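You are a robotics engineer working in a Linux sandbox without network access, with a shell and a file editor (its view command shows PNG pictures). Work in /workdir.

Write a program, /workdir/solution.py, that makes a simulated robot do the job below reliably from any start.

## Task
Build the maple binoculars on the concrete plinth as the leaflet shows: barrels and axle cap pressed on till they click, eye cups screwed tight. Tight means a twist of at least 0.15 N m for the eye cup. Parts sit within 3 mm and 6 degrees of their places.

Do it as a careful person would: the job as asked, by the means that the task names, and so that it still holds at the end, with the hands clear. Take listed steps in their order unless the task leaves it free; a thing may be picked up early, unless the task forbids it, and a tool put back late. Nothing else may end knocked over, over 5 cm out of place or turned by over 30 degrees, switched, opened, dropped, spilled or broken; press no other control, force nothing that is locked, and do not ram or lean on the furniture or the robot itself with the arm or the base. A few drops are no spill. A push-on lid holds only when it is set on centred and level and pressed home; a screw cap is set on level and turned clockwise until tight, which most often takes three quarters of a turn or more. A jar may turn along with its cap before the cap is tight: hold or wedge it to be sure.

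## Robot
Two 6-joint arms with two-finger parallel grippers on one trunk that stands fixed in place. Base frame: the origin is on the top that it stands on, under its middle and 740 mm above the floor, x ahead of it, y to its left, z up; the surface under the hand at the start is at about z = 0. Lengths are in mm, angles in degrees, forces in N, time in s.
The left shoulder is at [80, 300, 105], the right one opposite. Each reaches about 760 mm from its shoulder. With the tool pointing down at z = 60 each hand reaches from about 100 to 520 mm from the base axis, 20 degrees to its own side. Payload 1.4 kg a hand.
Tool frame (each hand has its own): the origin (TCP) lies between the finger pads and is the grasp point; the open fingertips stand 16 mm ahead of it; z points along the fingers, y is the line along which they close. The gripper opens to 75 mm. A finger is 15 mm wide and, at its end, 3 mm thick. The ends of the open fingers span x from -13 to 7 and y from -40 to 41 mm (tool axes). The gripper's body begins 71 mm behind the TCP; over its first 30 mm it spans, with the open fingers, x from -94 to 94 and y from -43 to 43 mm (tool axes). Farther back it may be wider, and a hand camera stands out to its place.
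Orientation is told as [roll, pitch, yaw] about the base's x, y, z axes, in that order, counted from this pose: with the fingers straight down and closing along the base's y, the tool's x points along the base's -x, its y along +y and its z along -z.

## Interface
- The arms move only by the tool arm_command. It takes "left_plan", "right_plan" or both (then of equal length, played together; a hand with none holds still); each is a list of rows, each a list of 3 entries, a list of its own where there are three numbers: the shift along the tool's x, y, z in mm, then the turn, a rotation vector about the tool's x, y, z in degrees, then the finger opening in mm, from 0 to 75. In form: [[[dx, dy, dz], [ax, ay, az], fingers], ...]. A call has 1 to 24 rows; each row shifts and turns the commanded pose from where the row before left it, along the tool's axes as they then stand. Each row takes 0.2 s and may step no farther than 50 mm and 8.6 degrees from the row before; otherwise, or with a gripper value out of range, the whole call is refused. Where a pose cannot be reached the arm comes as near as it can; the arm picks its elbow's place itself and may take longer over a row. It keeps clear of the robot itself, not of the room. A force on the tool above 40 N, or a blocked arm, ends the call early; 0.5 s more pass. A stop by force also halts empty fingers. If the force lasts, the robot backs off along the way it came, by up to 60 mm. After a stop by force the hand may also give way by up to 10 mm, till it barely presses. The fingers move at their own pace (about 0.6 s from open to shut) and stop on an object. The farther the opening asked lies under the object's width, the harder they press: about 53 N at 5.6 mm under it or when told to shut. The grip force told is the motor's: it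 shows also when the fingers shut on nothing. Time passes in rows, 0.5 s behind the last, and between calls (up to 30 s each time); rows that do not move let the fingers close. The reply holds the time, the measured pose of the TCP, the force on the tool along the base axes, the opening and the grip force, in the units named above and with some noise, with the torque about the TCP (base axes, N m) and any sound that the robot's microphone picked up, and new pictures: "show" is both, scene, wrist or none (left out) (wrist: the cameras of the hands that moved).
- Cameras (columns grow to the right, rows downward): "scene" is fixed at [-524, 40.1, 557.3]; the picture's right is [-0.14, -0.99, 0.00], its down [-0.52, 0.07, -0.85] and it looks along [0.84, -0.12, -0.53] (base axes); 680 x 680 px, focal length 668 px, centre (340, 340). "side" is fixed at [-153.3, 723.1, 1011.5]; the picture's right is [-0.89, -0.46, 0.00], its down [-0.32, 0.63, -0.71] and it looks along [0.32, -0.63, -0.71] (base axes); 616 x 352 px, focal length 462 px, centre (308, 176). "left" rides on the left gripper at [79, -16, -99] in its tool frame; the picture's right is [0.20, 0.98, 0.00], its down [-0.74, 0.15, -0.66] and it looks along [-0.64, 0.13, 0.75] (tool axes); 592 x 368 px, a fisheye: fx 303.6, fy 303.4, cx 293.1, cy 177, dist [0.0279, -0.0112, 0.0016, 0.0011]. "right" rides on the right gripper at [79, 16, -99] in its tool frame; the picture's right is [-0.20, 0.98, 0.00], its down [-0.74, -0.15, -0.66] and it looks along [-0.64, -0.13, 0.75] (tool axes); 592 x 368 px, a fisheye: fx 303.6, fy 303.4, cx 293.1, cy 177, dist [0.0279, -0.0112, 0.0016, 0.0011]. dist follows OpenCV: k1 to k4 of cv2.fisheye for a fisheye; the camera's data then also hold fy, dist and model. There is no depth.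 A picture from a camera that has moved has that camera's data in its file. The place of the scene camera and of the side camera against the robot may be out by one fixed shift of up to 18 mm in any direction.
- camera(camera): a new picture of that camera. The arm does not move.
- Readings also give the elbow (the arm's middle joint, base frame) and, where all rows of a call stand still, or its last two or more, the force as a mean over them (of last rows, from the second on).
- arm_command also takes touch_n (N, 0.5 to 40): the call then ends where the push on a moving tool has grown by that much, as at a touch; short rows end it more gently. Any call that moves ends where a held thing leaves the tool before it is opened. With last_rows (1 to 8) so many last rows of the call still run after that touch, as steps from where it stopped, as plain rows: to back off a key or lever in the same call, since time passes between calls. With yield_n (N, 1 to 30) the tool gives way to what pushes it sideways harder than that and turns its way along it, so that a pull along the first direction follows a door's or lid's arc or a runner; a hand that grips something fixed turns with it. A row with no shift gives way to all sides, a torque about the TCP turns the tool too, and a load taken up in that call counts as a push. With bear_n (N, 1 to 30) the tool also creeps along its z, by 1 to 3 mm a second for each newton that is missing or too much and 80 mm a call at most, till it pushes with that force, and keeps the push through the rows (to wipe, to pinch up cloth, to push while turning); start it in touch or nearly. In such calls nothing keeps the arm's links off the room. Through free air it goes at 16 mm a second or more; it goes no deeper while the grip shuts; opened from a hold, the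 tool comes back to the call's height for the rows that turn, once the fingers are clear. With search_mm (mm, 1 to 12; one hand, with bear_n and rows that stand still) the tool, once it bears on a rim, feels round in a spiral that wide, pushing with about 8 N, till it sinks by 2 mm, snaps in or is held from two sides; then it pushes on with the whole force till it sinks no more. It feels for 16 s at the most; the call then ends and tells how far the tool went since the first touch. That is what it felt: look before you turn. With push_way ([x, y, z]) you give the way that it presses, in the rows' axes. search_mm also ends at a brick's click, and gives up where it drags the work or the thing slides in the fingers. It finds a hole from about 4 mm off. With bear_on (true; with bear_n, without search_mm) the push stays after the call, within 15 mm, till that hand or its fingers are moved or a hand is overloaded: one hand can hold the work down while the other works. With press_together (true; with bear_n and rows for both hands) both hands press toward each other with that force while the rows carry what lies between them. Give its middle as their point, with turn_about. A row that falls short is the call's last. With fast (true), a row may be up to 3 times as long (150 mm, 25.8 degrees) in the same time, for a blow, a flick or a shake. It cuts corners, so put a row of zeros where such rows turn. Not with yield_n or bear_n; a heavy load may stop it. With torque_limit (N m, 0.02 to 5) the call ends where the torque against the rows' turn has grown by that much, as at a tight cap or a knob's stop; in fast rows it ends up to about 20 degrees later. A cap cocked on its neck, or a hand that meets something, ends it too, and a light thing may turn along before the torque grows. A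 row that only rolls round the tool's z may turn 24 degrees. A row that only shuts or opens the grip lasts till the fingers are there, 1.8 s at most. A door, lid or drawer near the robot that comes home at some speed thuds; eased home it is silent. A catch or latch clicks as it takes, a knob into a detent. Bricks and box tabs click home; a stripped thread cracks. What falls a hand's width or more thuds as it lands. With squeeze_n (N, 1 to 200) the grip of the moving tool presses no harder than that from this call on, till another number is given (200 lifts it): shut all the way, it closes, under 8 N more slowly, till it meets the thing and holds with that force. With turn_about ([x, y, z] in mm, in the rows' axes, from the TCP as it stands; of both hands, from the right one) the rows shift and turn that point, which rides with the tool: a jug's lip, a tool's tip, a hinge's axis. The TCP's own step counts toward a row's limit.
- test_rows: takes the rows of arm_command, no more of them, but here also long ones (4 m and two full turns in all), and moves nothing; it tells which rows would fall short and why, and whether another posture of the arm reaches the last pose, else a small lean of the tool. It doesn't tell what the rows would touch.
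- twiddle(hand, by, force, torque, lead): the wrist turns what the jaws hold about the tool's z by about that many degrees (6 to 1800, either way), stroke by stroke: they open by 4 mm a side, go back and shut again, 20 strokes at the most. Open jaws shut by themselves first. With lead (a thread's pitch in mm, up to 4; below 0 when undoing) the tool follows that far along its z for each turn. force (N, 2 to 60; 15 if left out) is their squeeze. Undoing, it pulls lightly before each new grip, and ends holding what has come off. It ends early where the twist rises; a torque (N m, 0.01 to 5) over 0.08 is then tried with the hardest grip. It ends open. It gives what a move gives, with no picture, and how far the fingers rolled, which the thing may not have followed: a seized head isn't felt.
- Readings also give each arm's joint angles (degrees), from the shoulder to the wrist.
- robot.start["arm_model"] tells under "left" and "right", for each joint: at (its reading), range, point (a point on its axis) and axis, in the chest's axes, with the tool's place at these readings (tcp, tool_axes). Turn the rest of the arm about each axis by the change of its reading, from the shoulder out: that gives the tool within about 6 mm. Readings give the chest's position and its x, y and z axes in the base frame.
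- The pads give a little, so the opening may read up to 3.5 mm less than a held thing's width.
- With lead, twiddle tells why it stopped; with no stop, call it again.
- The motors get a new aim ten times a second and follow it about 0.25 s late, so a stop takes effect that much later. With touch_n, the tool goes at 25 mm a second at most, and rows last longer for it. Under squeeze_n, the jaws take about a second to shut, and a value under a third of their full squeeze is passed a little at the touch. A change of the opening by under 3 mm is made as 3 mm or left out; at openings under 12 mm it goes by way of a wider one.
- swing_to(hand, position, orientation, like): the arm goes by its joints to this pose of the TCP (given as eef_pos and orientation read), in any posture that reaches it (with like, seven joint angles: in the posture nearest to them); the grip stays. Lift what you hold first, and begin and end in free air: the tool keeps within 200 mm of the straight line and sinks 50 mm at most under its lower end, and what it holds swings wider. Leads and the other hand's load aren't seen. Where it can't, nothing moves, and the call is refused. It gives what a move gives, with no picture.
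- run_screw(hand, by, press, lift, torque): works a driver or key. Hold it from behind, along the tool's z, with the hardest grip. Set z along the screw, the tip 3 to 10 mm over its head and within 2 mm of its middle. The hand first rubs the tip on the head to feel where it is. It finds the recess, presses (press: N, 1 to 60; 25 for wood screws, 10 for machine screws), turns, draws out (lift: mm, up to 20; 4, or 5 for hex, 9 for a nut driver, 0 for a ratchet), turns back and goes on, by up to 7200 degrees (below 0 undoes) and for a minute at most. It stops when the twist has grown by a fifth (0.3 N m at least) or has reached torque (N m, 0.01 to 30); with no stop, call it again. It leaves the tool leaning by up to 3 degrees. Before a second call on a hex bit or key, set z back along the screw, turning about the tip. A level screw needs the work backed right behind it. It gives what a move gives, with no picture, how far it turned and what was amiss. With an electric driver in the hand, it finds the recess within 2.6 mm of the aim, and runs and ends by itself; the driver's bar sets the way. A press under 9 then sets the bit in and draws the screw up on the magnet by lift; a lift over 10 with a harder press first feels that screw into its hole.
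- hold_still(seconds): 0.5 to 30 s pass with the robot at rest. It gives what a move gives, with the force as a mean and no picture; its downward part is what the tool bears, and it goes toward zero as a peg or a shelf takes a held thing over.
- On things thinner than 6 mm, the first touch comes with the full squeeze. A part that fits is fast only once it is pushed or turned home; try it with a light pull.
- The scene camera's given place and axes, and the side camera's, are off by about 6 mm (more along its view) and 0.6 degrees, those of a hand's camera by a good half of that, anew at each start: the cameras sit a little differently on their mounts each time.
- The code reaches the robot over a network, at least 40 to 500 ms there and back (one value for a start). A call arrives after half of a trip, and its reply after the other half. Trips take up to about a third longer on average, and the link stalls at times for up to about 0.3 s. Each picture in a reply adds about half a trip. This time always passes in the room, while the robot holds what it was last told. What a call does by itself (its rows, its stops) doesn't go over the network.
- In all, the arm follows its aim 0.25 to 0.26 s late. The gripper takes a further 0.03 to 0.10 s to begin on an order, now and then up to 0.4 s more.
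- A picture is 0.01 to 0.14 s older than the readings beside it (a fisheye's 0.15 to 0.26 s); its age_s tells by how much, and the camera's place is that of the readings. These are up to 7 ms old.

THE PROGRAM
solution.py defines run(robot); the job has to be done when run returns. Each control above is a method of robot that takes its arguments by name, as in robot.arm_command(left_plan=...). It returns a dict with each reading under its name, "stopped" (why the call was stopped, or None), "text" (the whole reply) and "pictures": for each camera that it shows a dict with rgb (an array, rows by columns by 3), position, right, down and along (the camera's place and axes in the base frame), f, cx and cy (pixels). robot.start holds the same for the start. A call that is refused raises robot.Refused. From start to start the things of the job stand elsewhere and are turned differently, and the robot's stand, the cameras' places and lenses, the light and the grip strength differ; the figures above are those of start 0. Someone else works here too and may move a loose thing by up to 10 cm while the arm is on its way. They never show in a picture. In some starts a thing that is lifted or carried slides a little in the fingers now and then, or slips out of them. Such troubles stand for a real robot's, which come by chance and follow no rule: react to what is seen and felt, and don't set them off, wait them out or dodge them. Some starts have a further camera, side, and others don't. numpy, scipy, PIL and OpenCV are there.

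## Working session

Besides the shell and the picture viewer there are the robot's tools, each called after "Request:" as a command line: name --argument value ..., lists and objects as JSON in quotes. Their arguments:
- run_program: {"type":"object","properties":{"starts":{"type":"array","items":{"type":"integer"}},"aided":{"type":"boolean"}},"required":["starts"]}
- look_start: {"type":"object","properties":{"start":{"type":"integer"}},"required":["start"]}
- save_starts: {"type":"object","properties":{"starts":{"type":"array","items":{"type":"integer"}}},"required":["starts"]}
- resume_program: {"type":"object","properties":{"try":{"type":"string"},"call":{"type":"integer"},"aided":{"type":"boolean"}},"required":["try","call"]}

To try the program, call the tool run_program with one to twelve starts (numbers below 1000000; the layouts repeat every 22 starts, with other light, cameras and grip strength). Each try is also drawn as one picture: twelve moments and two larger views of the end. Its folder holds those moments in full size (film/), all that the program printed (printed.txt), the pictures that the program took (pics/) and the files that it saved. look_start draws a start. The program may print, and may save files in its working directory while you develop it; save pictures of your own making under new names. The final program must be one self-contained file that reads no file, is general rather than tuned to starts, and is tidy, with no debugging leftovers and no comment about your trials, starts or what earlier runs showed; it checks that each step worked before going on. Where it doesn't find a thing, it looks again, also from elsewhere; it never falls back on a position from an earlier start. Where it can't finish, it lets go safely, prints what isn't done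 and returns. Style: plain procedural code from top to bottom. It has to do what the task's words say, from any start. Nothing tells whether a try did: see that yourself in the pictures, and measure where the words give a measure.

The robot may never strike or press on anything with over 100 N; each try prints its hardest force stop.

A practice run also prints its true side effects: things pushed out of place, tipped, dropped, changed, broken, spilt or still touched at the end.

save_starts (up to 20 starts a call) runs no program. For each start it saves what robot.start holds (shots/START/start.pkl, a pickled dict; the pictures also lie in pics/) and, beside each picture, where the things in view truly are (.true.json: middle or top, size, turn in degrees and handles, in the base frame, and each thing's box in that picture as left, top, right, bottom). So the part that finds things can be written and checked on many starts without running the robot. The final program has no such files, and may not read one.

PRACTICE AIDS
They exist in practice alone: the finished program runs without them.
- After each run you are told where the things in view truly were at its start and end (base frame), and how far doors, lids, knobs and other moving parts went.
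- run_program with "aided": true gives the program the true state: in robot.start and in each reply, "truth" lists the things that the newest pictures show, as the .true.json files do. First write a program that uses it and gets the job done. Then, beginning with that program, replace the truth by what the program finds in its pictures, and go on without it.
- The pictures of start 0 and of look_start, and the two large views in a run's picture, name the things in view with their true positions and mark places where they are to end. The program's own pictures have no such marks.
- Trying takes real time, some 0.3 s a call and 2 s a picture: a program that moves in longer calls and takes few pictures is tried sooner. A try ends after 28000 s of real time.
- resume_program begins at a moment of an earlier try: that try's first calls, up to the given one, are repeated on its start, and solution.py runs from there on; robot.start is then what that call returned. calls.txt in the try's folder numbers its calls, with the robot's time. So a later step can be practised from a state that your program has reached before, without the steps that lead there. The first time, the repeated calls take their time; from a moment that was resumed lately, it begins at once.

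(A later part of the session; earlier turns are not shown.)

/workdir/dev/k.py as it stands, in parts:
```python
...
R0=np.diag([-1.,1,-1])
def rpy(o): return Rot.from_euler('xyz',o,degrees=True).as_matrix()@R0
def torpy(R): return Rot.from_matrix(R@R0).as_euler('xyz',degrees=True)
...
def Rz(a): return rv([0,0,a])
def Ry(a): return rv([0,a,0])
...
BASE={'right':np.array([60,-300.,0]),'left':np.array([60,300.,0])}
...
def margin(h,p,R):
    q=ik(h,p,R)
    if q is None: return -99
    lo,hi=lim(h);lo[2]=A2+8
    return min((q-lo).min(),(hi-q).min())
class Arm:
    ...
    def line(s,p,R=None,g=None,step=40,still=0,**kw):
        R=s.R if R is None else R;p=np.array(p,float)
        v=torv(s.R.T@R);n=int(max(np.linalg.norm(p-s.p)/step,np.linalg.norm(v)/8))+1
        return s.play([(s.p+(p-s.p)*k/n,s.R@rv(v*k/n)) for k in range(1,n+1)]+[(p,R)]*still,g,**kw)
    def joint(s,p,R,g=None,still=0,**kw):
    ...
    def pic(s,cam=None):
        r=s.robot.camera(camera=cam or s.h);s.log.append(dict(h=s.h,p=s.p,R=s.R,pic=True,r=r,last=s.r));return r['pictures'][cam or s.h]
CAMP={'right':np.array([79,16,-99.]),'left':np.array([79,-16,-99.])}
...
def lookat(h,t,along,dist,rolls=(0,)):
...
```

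Request:
run_program --starts '[0]'

```text
start 0: the program ran to its end; ended at 6 s after 4 calls; force stops 0; side effects: none; picture: runs/004_start0/film.png
truly, at the start (base frame, mm): concrete plinth middle [227.0, -72.0, 16.0], turned 133.0 degrees; axle bridge middle [331.0, -27.0, 37.0], turned 118.0 degrees; eyepiece yoke middle [378.0, -261.0, 6.0], turned 28.0 degrees; lens hood middle [64.0, -147.0, 17.0], turned 147.0 degrees; objective lens middle [195.0, 225.0, 8.0], turned -170.0 degrees; prism housing middle [111.0, 93.0, 39.0], turned 2.0 degrees; lens hood middle [280.0, -325.0, 17.0], turned -99.0 degrees; objective lens middle [231.0, -438.0, 8.0], turned 91.0 degrees; prism housing middle [718.0, -339.0, 39.0], turned -155.0 degrees; long eyepiece middle [94.0, -82.0, 13.0], turned 119.0 degrees; short eyepiece middle [495.0, -250.0, 7.0], turned 10.0 degrees; dioptre ring middle [553.0, -333.0, 6.0], turned -95.0 degrees; focus ring middle [233.0, 161.0, 7.0], turned 14.0 degrees; maple barrel middle [181.0, -192.0, 24.0], turned 156.0 degrees; eye cup middle [-13.0, 186.0, 9.0], turned -147.0 degrees; maple barrel middle [703.0, -218.0, 24.0], turned 10.0 degrees
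truly, at the end (base frame, mm): concrete plinth middle [227.0, -72.0, 16.0], turned 133.0 degrees; axle bridge middle [331.0, -27.0, 37.0], turned 118.0 degrees; eyepiece yoke middle [378.0, -261.0, 6.0], turned 28.0 degrees; lens hood middle [64.0, -147.0, 17.0], turned 147.0 degrees; objective lens middle [195.0, 225.0, 8.0], turned -170.0 degrees; prism housing middle [111.0, 93.0, 39.0], turned 2.0 degrees; lens hood middle [280.0, -325.0, 17.0], turned -99.0 degrees; objective lens middle [231.0, -438.0, 8.0], turned 91.0 degrees; prism housing middle [718.0, -339.0, 39.0], turned -155.0 degrees; long eyepiece middle [94.0, -82.0, 13.0], turned 119.0 degrees; short eyepiece middle [495.0, -250.0, 7.0], turned 10.0 degrees; dioptre ring middle [553.0, -333.0, 6.0], turned -95.0 degrees; focus ring middle [233.0, 161.0, 7.0], turned 14.0 degrees; maple barrel middle [181.0, -192.0, 24.0], turned 156.0 degrees; eye cup middle [-13.0, 186.0, 9.0], turned -147.0 degrees; maple barrel middle [703.0, -218.0, 24.0], turned 10.0 degrees
0.8 r cmd [ 400.6 -292.8  149.1] [ 1.1  0.  -0.3] err [6.1 1.  0.6] [-0.  -2.4 -0. ] F [-6.8, -0.1, -3.8] w 75.0 0.0 
2.3 r cmd [ 400.6 -292.8  209.1] [ -0. -30.   0.] err [-6.5  0.4 -3.5] [0.8 2.7 0.2] F [5.2, -1.5, 4.6] w 75.0 0.0 
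-99
-99
-99
-99
-99
-99
-99
-99
-99
-5.691470512537336
4.533625690190462
5.2 r cmd [367.2  15.2  83.9] [-0.8 -3.7 59.9] err [0.3 1.6 4.4] [ 1.4 -0.8 -0.8] F [-8.9, -8.4, -4.9] w 75.0 0.0 
pic 1.32
taken
```

```bash
cd /workdir; cat > solution.py <<'E'
import sys;sys.path.insert(0,'/workdir/dev')
from k import *
def plan():
    e=np.array([.747,-.665,0]);nh=np.array([-.665,-.747,0]);a=np.radians(35)
    up=-nh*np.sin(a)+np.array([0,0,np.cos(a)]);n=nh*np.cos(a)+np.array([0,0,np.sin(a)])
    o=np.array([292,81,0.]);out=[]
    for v,us in((225,(350,260,170,70)),(135,(70,170,260,350)),(55,(340,220,90))):
        for u in us:
            c=[]
            for dz in np.arange(-.4,.9,.1):
              for de in np.arange(-.4,.45,.1):
                al=-n+[0,0,dz]+de*e
                m,p,R=lookat('right',o+e*u+up*v,al,170,rolls=(0,-20,20))
                cam=p+R@CAMP['right']
                if m>3 and cam[2]>110 and p[2]>75 and (p-o)@n>40: c.append((np.hypot(dz,de),p,R))
            if c: b=min(c,key=lambda x:x[0]);out.append(b[1:]);print(u,v,round(b[0],2),b[1],torpy(b[2]))
    return out
def run(robot):
    log=[];A=Arm(robot,'right',log);A.v=False
    A.line(A.p+[0,0,25]);A.joint(A.p+[0,0,60],rpy([0,-30,0]))
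    for p,R in plan():
            A.joint(p,R,still=2);A.pic()
    pickle.dump(log,open('log.pkl','wb'))
E
python3 -c "import solution;solution.plan()"
```

```text
70 135 0.1 [367.   68.9 131.5] [ 14.  -15.   37.5]
170 135 0.0 [446.9  -2.8 131.6] [-18.6  -8.3  74.7]
260 135 0.1 [513.  -63.9 128.4] [-20.9 -12.7  75.2]
350 135 0.2 [ 579.2 -124.9  124.6] [-23.5 -17.6  75.8]
```

Request:
run_program --starts '[0]'

```text
start 0: the program ran to its end; ended at 12 s after 10 calls; force stops 0; side effects: none; picture: runs/005_start0/film.png
truly, at the start (base frame, mm): concrete plinth middle [227.0, -72.0, 16.0], turned 133.0 degrees; axle bridge middle [331.0, -27.0, 37.0], turned 118.0 degrees; eyepiece yoke middle [378.0, -261.0, 6.0], turned 28.0 degrees; lens hood middle [64.0, -147.0, 17.0], turned 147.0 degrees; objective lens middle [195.0, 225.0, 8.0], turned -170.0 degrees; prism housing middle [111.0, 93.0, 39.0], turned 2.0 degrees; lens hood middle [280.0, -325.0, 17.0], turned -99.0 degrees; objective lens middle [231.0, -438.0, 8.0], turned 91.0 degrees; prism housing middle [718.0, -339.0, 39.0], turned -155.0 degrees; long eyepiece middle [94.0, -82.0, 13.0], turned 119.0 degrees; short eyepiece middle [495.0, -250.0, 7.0], turned 10.0 degrees; dioptre ring middle [553.0, -333.0, 6.0], turned -95.0 degrees; focus ring middle [233.0, 161.0, 7.0], turned 14.0 degrees; maple barrel middle [181.0, -192.0, 24.0], turned 156.0 degrees; eye cup middle [-13.0, 186.0, 9.0], turned -147.0 degrees; maple barrel middle [703.0, -218.0, 24.0], turned 10.0 degrees
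truly, at the end (base frame, mm): concrete plinth middle [227.0, -72.0, 16.0], turned 133.0 degrees; axle bridge middle [331.0, -27.0, 37.0], turned 118.0 degrees; eyepiece yoke middle [378.0, -261.0, 6.0], turned 28.0 degrees; lens hood middle [64.0, -147.0, 17.0], turned 147.0 degrees; objective lens middle [195.0, 225.0, 8.0], turned -170.0 degrees; prism housing middle [111.0, 93.0, 39.0], turned 2.0 degrees; lens hood middle [280.0, -325.0, 17.0], turned -99.0 degrees; objective lens middle [231.0, -438.0, 8.0], turned 91.0 degrees; prism housing middle [718.0, -339.0, 39.0], turned -155.0 degrees; long eyepiece middle [94.0, -82.0, 13.0], turned 119.0 degrees; short eyepiece middle [495.0, -250.0, 7.0], turned 10.0 degrees; dioptre ring middle [553.0, -333.0, 6.0], turned -95.0 degrees; focus ring middle [233.0, 161.0, 7.0], turned 14.0 degrees; maple barrel middle [181.0, -192.0, 24.0], turned 156.0 degrees; eye cup middle [-13.0, 186.0, 9.0], turned -147.0 degrees; maple barrel middle [703.0, -218.0, 24.0], turned 10.0 degrees
70 135 0.1 [367.   68.9 131.5] [ 14.  -15.   37.5]
170 135 0.0 [446.9  -2.8 131.6] [-18.6  -8.3  74.7]
260 135 0.1 [513.  -63.9 128.4] [-20.9 -12.7  75.2]
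350 135 0.2 [ 579.2 -124.9  124.6] [-23.5 -17.6  75.8]
```

```bash
cd /workdir; ls runs/005_start0/pics; python3 -c "
import cv2,glob,numpy as np
f=sorted(glob.glob('runs/005_start0/pics/*right.png'))[-4:]
im=[cv2.resize(cv2.imread(x)[::-1,::-1],None,fx=1.6,fy=1.6,interpolation=cv2.INTER_CUBIC) for x in f]
cv2.imwrite('v/a.png',np.vstack([np.hstack(im[:2]),np.hstack(im[2:])]))"
```

```text
000_left.json
000_left.png
000_right.json
000_right.png
000_scene.json
000_scene.png
000_side.json
000_side.png
005_right.json
005_right.png
007_right.json
007_right.png
009_right.json
009_right.png
012_right.json
012_right.png
```

View /workdir/v/a.png

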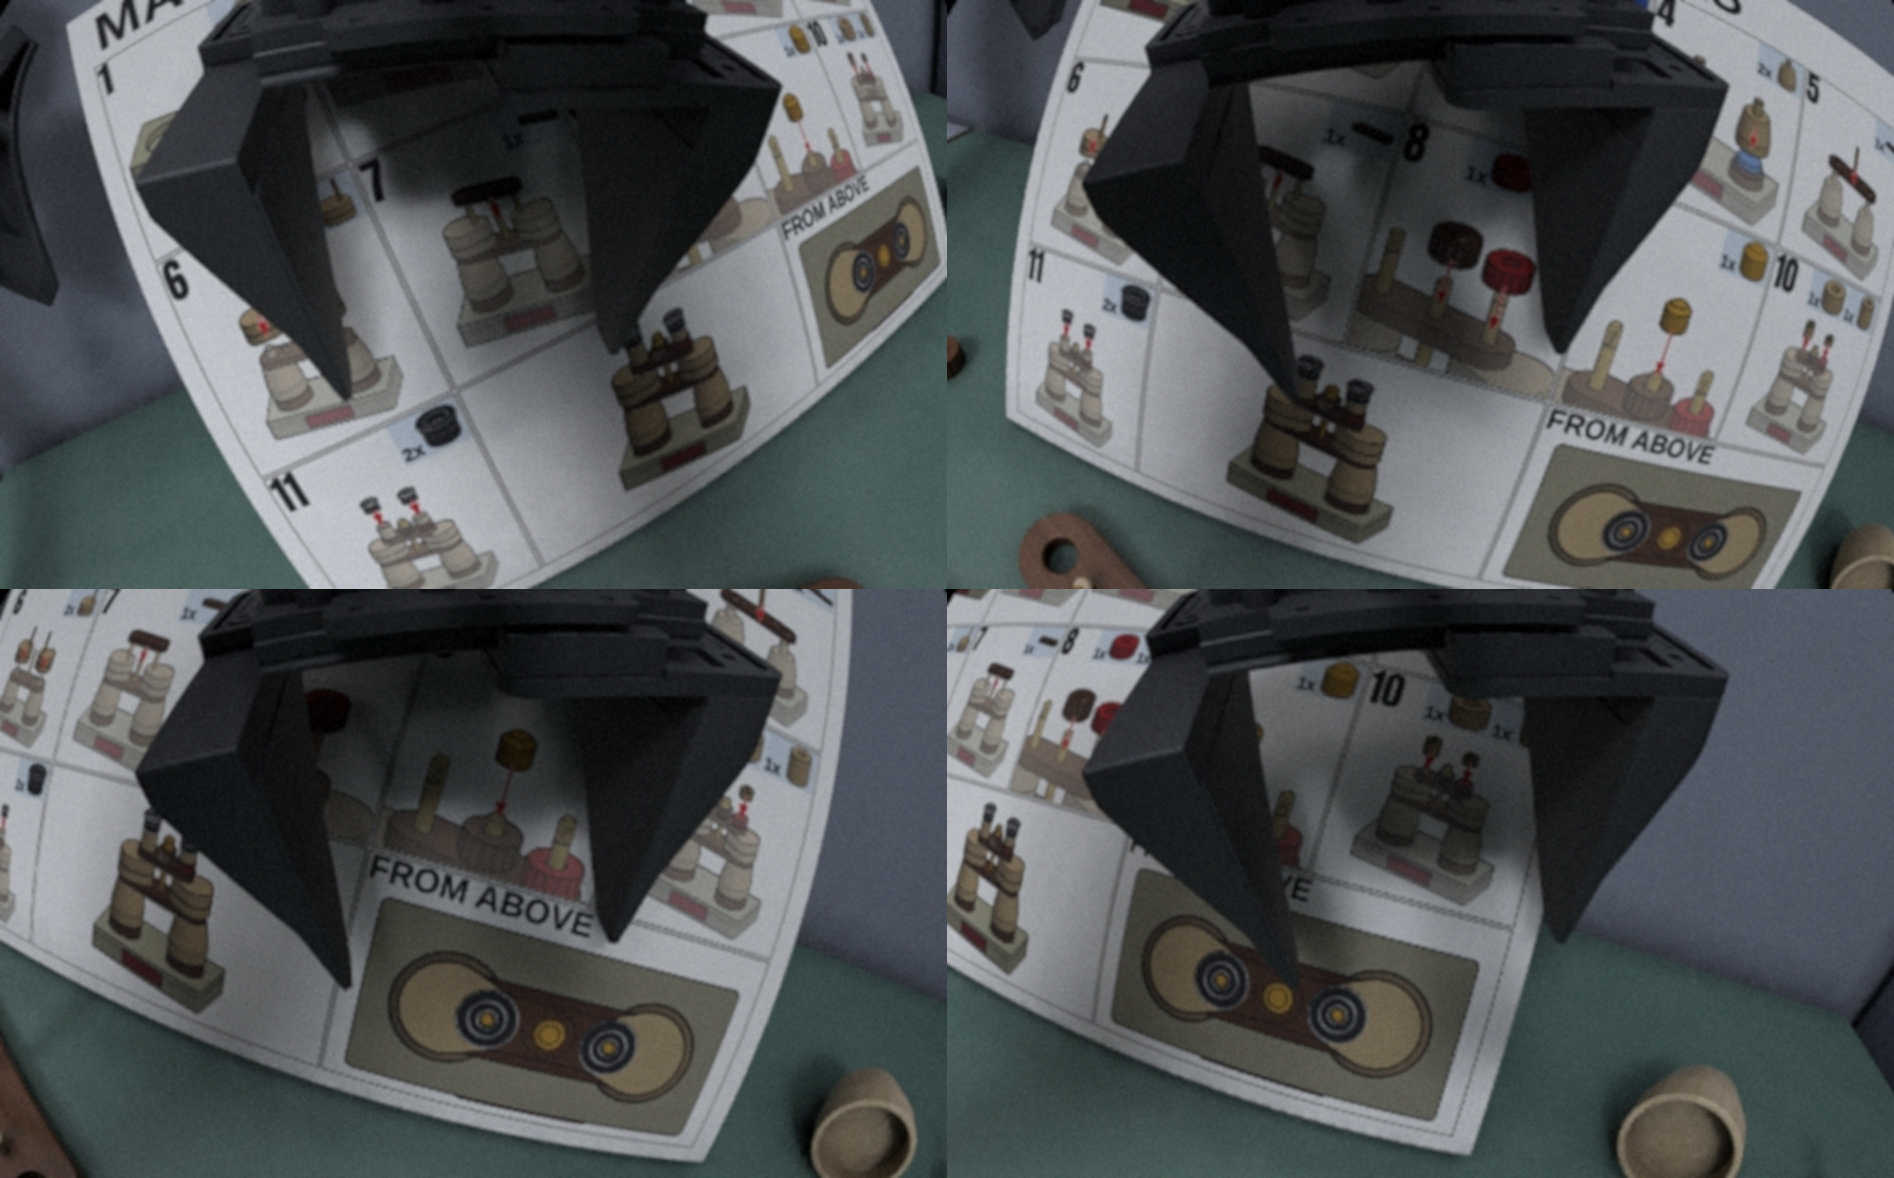

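```bash
cd /workdir; cat >> dev/k.py <<'E'
def tool(yaw,tilt): return Rz(yaw)@Ry(-tilt)@R0
def azim(h,p): return np.degrees(np.arctan2(p[1]-BASE[h][1],p[0]-BASE[h][0]))
def things(s):
    import json,glob
    th={}
    for f in sorted(glob.glob(f'/workdir/shots/{s}/pics/*.true.json')):
        for t in json.load(open(f))['things']: th[(t['name'],tuple(t['centre']))]=t
    return list(th.values())
def which(start):
    for s in range(22):
        d=pickle.load(open(f'/workdir/shots/{s}/start.pkl','rb'))
        if d['left_eef_pos']==start['left_eef_pos'] and d['right_eef_pos']==start['right_eef_pos']: return s
E
cat > solution.py <<'E'
import sys;sys.path.insert(0,'/workdir/dev')
from k import *
def over(A,p,R,z=125):
    a=A.p.copy();a[2]=max(a[2],z)
    if margin(A.h,a,A.R)>1: A.line(a)
    b=np.array(p,float);b[2]=max(b[2],z)
    while margin(A.h,b,R)<1 and b[2]>p[2]: b[2]-=10
    A.joint(b,R);A.line(p,R,still=2)
def run(robot):
    t0=time.time();print(time.ctime())
    s=which(robot.start);log=[]
    arms={h:Arm(robot,h,log) for h in BASE}
    for A in arms.values(): A.v=False
    if s==0:
        A=arms['right']
        A.line(A.p+[0,0,25]);A.joint(A.p+[0,0,60],rpy([0,-30,0]))
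        e=np.array([.747,-.665,0]);nh=np.array([-.665,-.747,0]);a=np.radians(35)
        up=-nh*np.sin(a)+np.array([0,0,np.cos(a)]);n=nh*np.cos(a)+np.array([0,0,np.sin(a)])
        o=np.array([292,81,0.])
        for u in (300,130):
            for dz in np.arange(0,.9,.05):
                m,p,R=lookat('right',o+e*u+up*255,-n+[0,0,dz],190)
                if m>2: A.joint(p,R,still=2);A.pic();break
        A.joint([400,-290,210],rpy([0,-30,0]))
        T=[('right',[470,-285,8],0),('right',[340,-400,9],0),('right',[378,-261,6],0),('right',[280,-325,30],0),('right',[231,-438,8],0),('right',[181,-192,45],0),('right',[227,-72,30],0),('right',[331,-27,50],0)]
    else:
        T=[('right',[262,-299,55],0),('right',[313,-371,45],0),('right',[376,-221,30],0),('right',[254,-87,13],0),('right',[315,-54,26],0),('right',[208,0,55],0),('right',[110,-7,18],0)]
    for h,c,_ in T:
        A=arms[h];az=azim(h,c)
        for tilt,off in((-10,[12,0,50]),(30,[15,0,45])):
            p=np.array(c)+Rz(az)@off;R=tool(az,tilt)
            if margin(h,p,R)<2: R=tool(az,tilt+15)
            if margin(h,p,R)<2: continue
            over(A,p,R);A.pic()
    pickle.dump(log,open('log.pkl','wb'));print(time.time()-t0)
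E
```

```text
(no output)
```

Request:
run_program --starts '[0,4]'

```text
start 0: the program ran to its end; ended at 79 s after 67 calls; force stops 0; side effects: none; picture: runs/006_start0/film.png
truly, at the start (base frame, mm): concrete plinth middle [227.0, -72.0, 16.0], turned 133.0 degrees; axle bridge middle [331.0, -27.0, 37.0], turned 118.0 degrees; eyepiece yoke middle [378.0, -261.0, 6.0], turned 28.0 degrees; lens hood middle [64.0, -147.0, 17.0], turned 147.0 degrees; objective lens middle [195.0, 225.0, 8.0], turned -170.0 degrees; prism housing middle [111.0, 93.0, 39.0], turned 2.0 degrees; lens hood middle [280.0, -325.0, 17.0], turned -99.0 degrees; objective lens middle [231.0, -438.0, 8.0], turned 91.0 degrees; prism housing middle [718.0, -339.0, 39.0], turned -155.0 degrees; long eyepiece middle [94.0, -82.0, 13.0], turned 119.0 degrees; short eyepiece middle [495.0, -250.0, 7.0], turned 10.0 degrees; dioptre ring middle [553.0, -333.0, 6.0], turned -95.0 degrees; focus ring middle [233.0, 161.0, 7.0], turned 14.0 degrees; maple barrel middle [181.0, -192.0, 24.0], turned 156.0 degrees; eye cup middle [-13.0, 186.0, 9.0], turned -147.0 degrees; maple barrel middle [703.0, -218.0, 24.0], turned 10.0 degrees
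truly, at the end (base frame, mm): concrete plinth middle [227.0, -72.0, 16.0], turned 133.0 degrees; axle bridge middle [331.0, -27.0, 37.0], turned 118.0 degrees; eyepiece yoke middle [378.0, -261.0, 6.0], turned 28.0 degrees; lens hood middle [64.0, -147.0, 17.0], turned 147.0 degrees; objective lens middle [195.0, 225.0, 8.0], turned -170.0 degrees; prism housing middle [111.0, 93.0, 39.0], turned 2.0 degrees; lens hood middle [280.0, -325.0, 17.0], turned -99.0 degrees; objective lens middle [231.0, -438.0, 8.0], turned 91.0 degrees; prism housing middle [718.0, -339.0, 39.0], turned -155.0 degrees; long eyepiece middle [94.0, -82.0, 13.0], turned 119.0 degrees; short eyepiece middle [495.0, -250.0, 7.0], turned 10.0 degrees; dioptre ring middle [553.0, -333.0, 6.0], turned -95.0 degrees; focus ring middle [233.0, 161.0, 7.0], turned 14.0 degrees; maple barrel middle [181.0, -192.0, 24.0], turned 156.0 degrees; eye cup middle [-13.0, 186.0, 9.0], turned -147.0 degrees; maple barrel middle [703.0, -218.0, 24.0], turned 10.0 degrees
Fri Dec 25 08:57:52 2026
52.610856771469116

start 4: the program ran to its end; ended at 52 s after 53 calls; force stops 0; side effects: none; picture: runs/006_start4/film.png
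truly, at the start (base frame, mm): concrete plinth middle [376.0, -221.0, 16.0], turned -45.0 degrees; axle bridge middle [398.0, -21.0, 37.0], turned -60.0 degrees; eyepiece yoke middle [759.0, -472.0, 6.0], turned 163.0 degrees; lens hood middle [534.0, -232.0, 17.0], turned -112.0 degrees; objective lens middle [151.0, -212.0, 8.0], turned -78.0 degrees; prism housing middle [208.0, 0.0, 39.0], turned 61.0 degrees; lens hood middle [588.0, -340.0, 17.0], turned 40.0 degrees; objective lens middle [760.0, -277.0, 8.0], turned -135.0 degrees; prism housing middle [262.0, -299.0, 39.0], turned -179.0 degrees; long eyepiece middle [315.0, -54.0, 13.0], turned -163.0 degrees; short eyepiece middle [585.0, -424.0, 7.0], turned -142.0 degrees; dioptre ring middle [450.0, -348.0, 6.0], turned 169.0 degrees; focus ring middle [254.0, -87.0, 7.0], turned 3.0 degrees; maple barrel middle [126.0, 96.0, 24.0], turned 139.0 degrees; eye cup middle [110.0, -7.0, 9.0], turned -71.0 degrees; maple barrel middle [313.0, -371.0, 24.0], turned 53.0 degrees
truly, at the end (base frame, mm): concrete plinth middle [376.0, -221.0, 16.0], turned -45.0 degrees; axle bridge middle [398.0, -21.0, 37.0], turned -60.0 degrees; eyepiece yoke middle [759.0, -472.0, 6.0], turned 163.0 degrees; lens hood middle [534.0, -232.0, 17.0], turned -112.0 degrees; objective lens middle [151.0, -212.0, 8.0], turned -78.0 degrees; prism housing middle [208.0, 0.0, 39.0], turned 61.0 degrees; lens hood middle [588.0, -340.0, 17.0], turned 40.0 degrees; objective lens middle [760.0, -277.0, 8.0], turned -135.0 degrees; prism housing middle [262.0, -299.0, 39.0], turned -179.0 degrees; long eyepiece middle [315.0, -54.0, 13.0], turned -163.0 degrees; short eyepiece middle [585.0, -424.0, 7.0], turned -142.0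 degrees; dioptre ring middle [450.0, -348.0, 6.0], turned 169.0 degrees; focus ring middle [254.0, -87.0, 7.0], turned 3.0 degrees; maple barrel middle [126.0, 96.0, 24.0], turned 139.0 degrees; eye cup middle [110.0, -7.0, 9.0], turned -71.0 degrees; maple barrel middle [313.0, -371.0, 24.0], turned 53.0 degrees
Fri Dec 25 08:57:50 2026
37.83741021156311
```

```bash
cd /workdir; cat > dev/sheet.py <<'E'
import cv2,glob,numpy as np,sys
def sheet(ims,cols,out):
    ims=list(ims);h=max(i.shape[0] for i in ims);w=max(i.shape[1] for i in ims)
    ims=[np.pad(i,((0,h-i.shape[0]),(0,w-i.shape[1]),(0,0))) for i in ims]
    while len(ims)%cols: ims.append(ims[0]*0)
    cv2.imwrite(out,np.vstack([np.hstack(ims[i:i+cols]) for i in range(0,len(ims),cols)]))
def bright(im,g=0.7): return (255*(im/255.)**g).astype(np.uint8)
if __name__=='__main__':
    f=sorted(x for x in glob.glob(sys.argv[1]+'/pics/*.png') if '000_' not in x)
    a,b=int(sys.argv[2]),int(sys.argv[3]);sc=float(sys.argv[4]) if len(sys.argv)>4 else 1
    ims=[]
    for i,x in list(enumerate(f))[a:b]:
        im=cv2.imread(x)
        if 'left' in x or 'right' in x: im=im[::-1,::-1]
        im=cv2.resize(bright(im),None,fx=sc,fy=sc,interpolation=cv2.INTER_CUBIC);cv2.putText(im,f'{i} '+x.split('/')[-1][:5],(3,14),0,.5,(0,255,255));ims.append(im)
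    sheet(ims,max(1,int(1900/(592*sc))),'/workdir/v/a.png');print(len(f))
E
python3 dev/sheet.py runs/006_start0 0 18
```

```text
18
```

View /workdir/v/a.png

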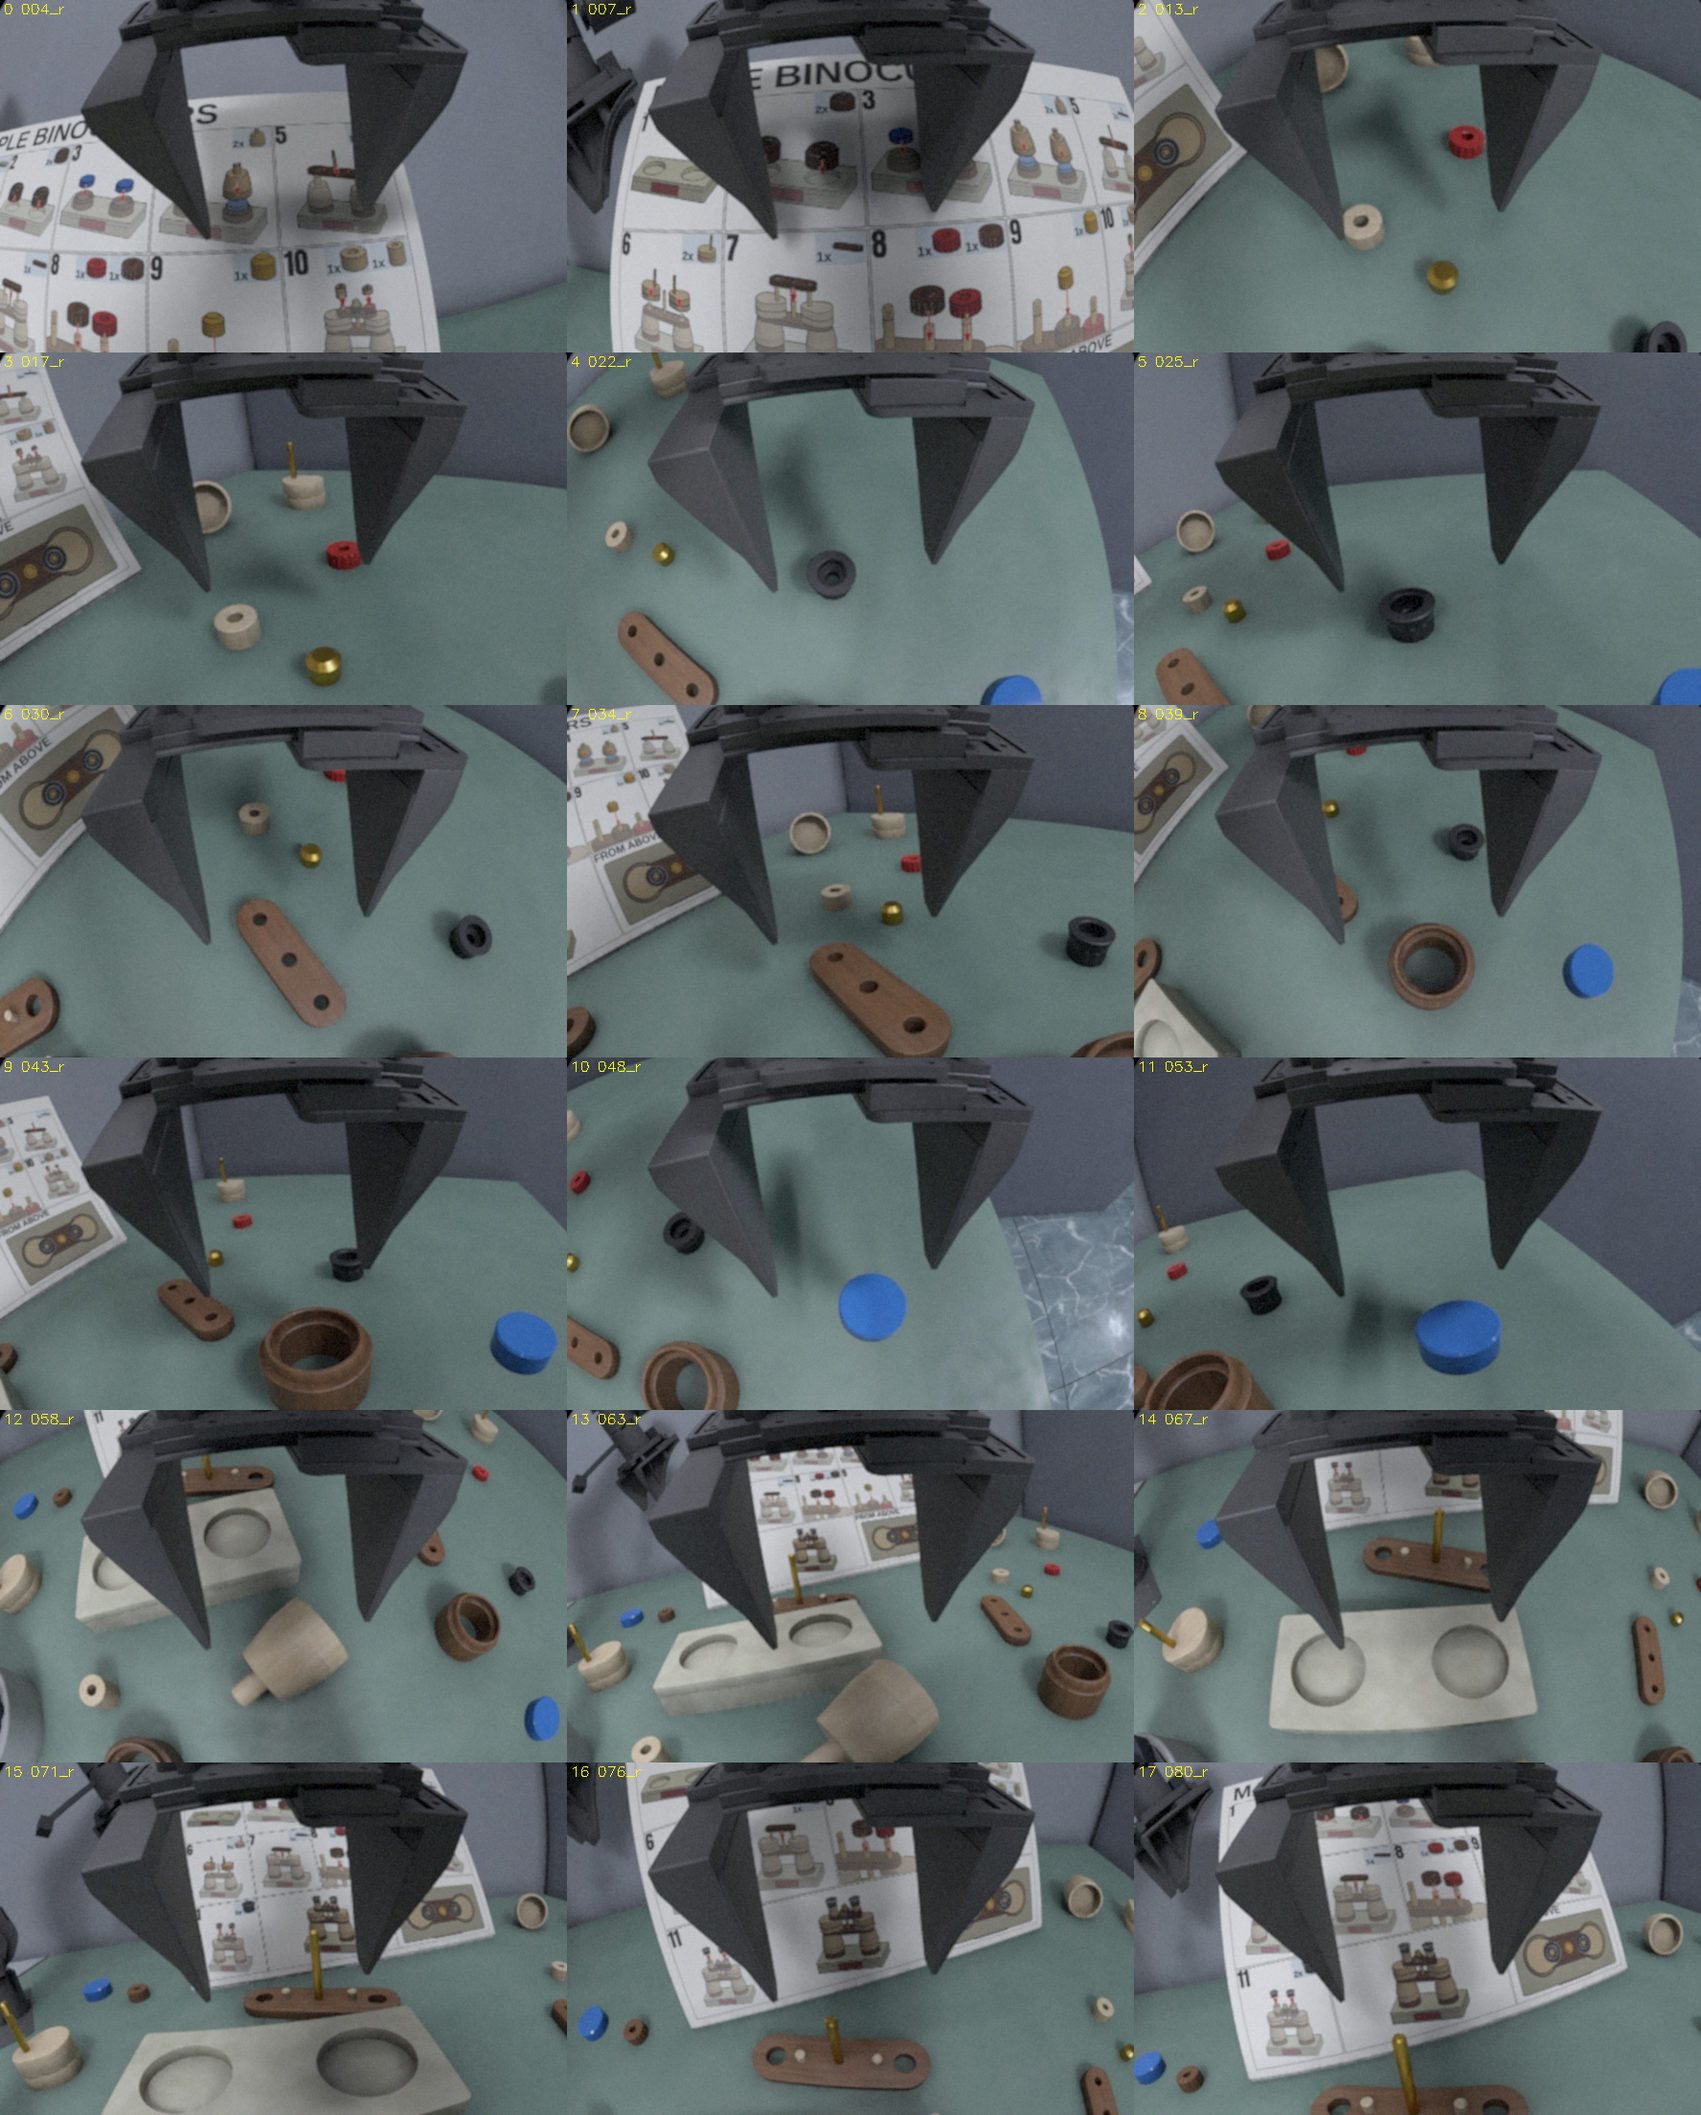

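```bash
cd /workdir; python3 - <<'E'
import sys;sys.path.insert(0,'dev')
from sheet import *
f=sorted(x for x in glob.glob('runs/006_start4/pics/*.png') if '000_' not in x)
ims=[]
for i,x in enumerate(f):
    im=bright(cv2.imread(x)[::-1,::-1])[130:,130:470]
    im=cv2.resize(im,None,fx=1.35,fy=1.35,interpolation=cv2.INTER_CUBIC);cv2.putText(im,f'{i}',(3,14),0,.5,(0,255,255));ims.append(im)
sheet(ims,4,'v/a.png')
E
```

```text
(no output)
```

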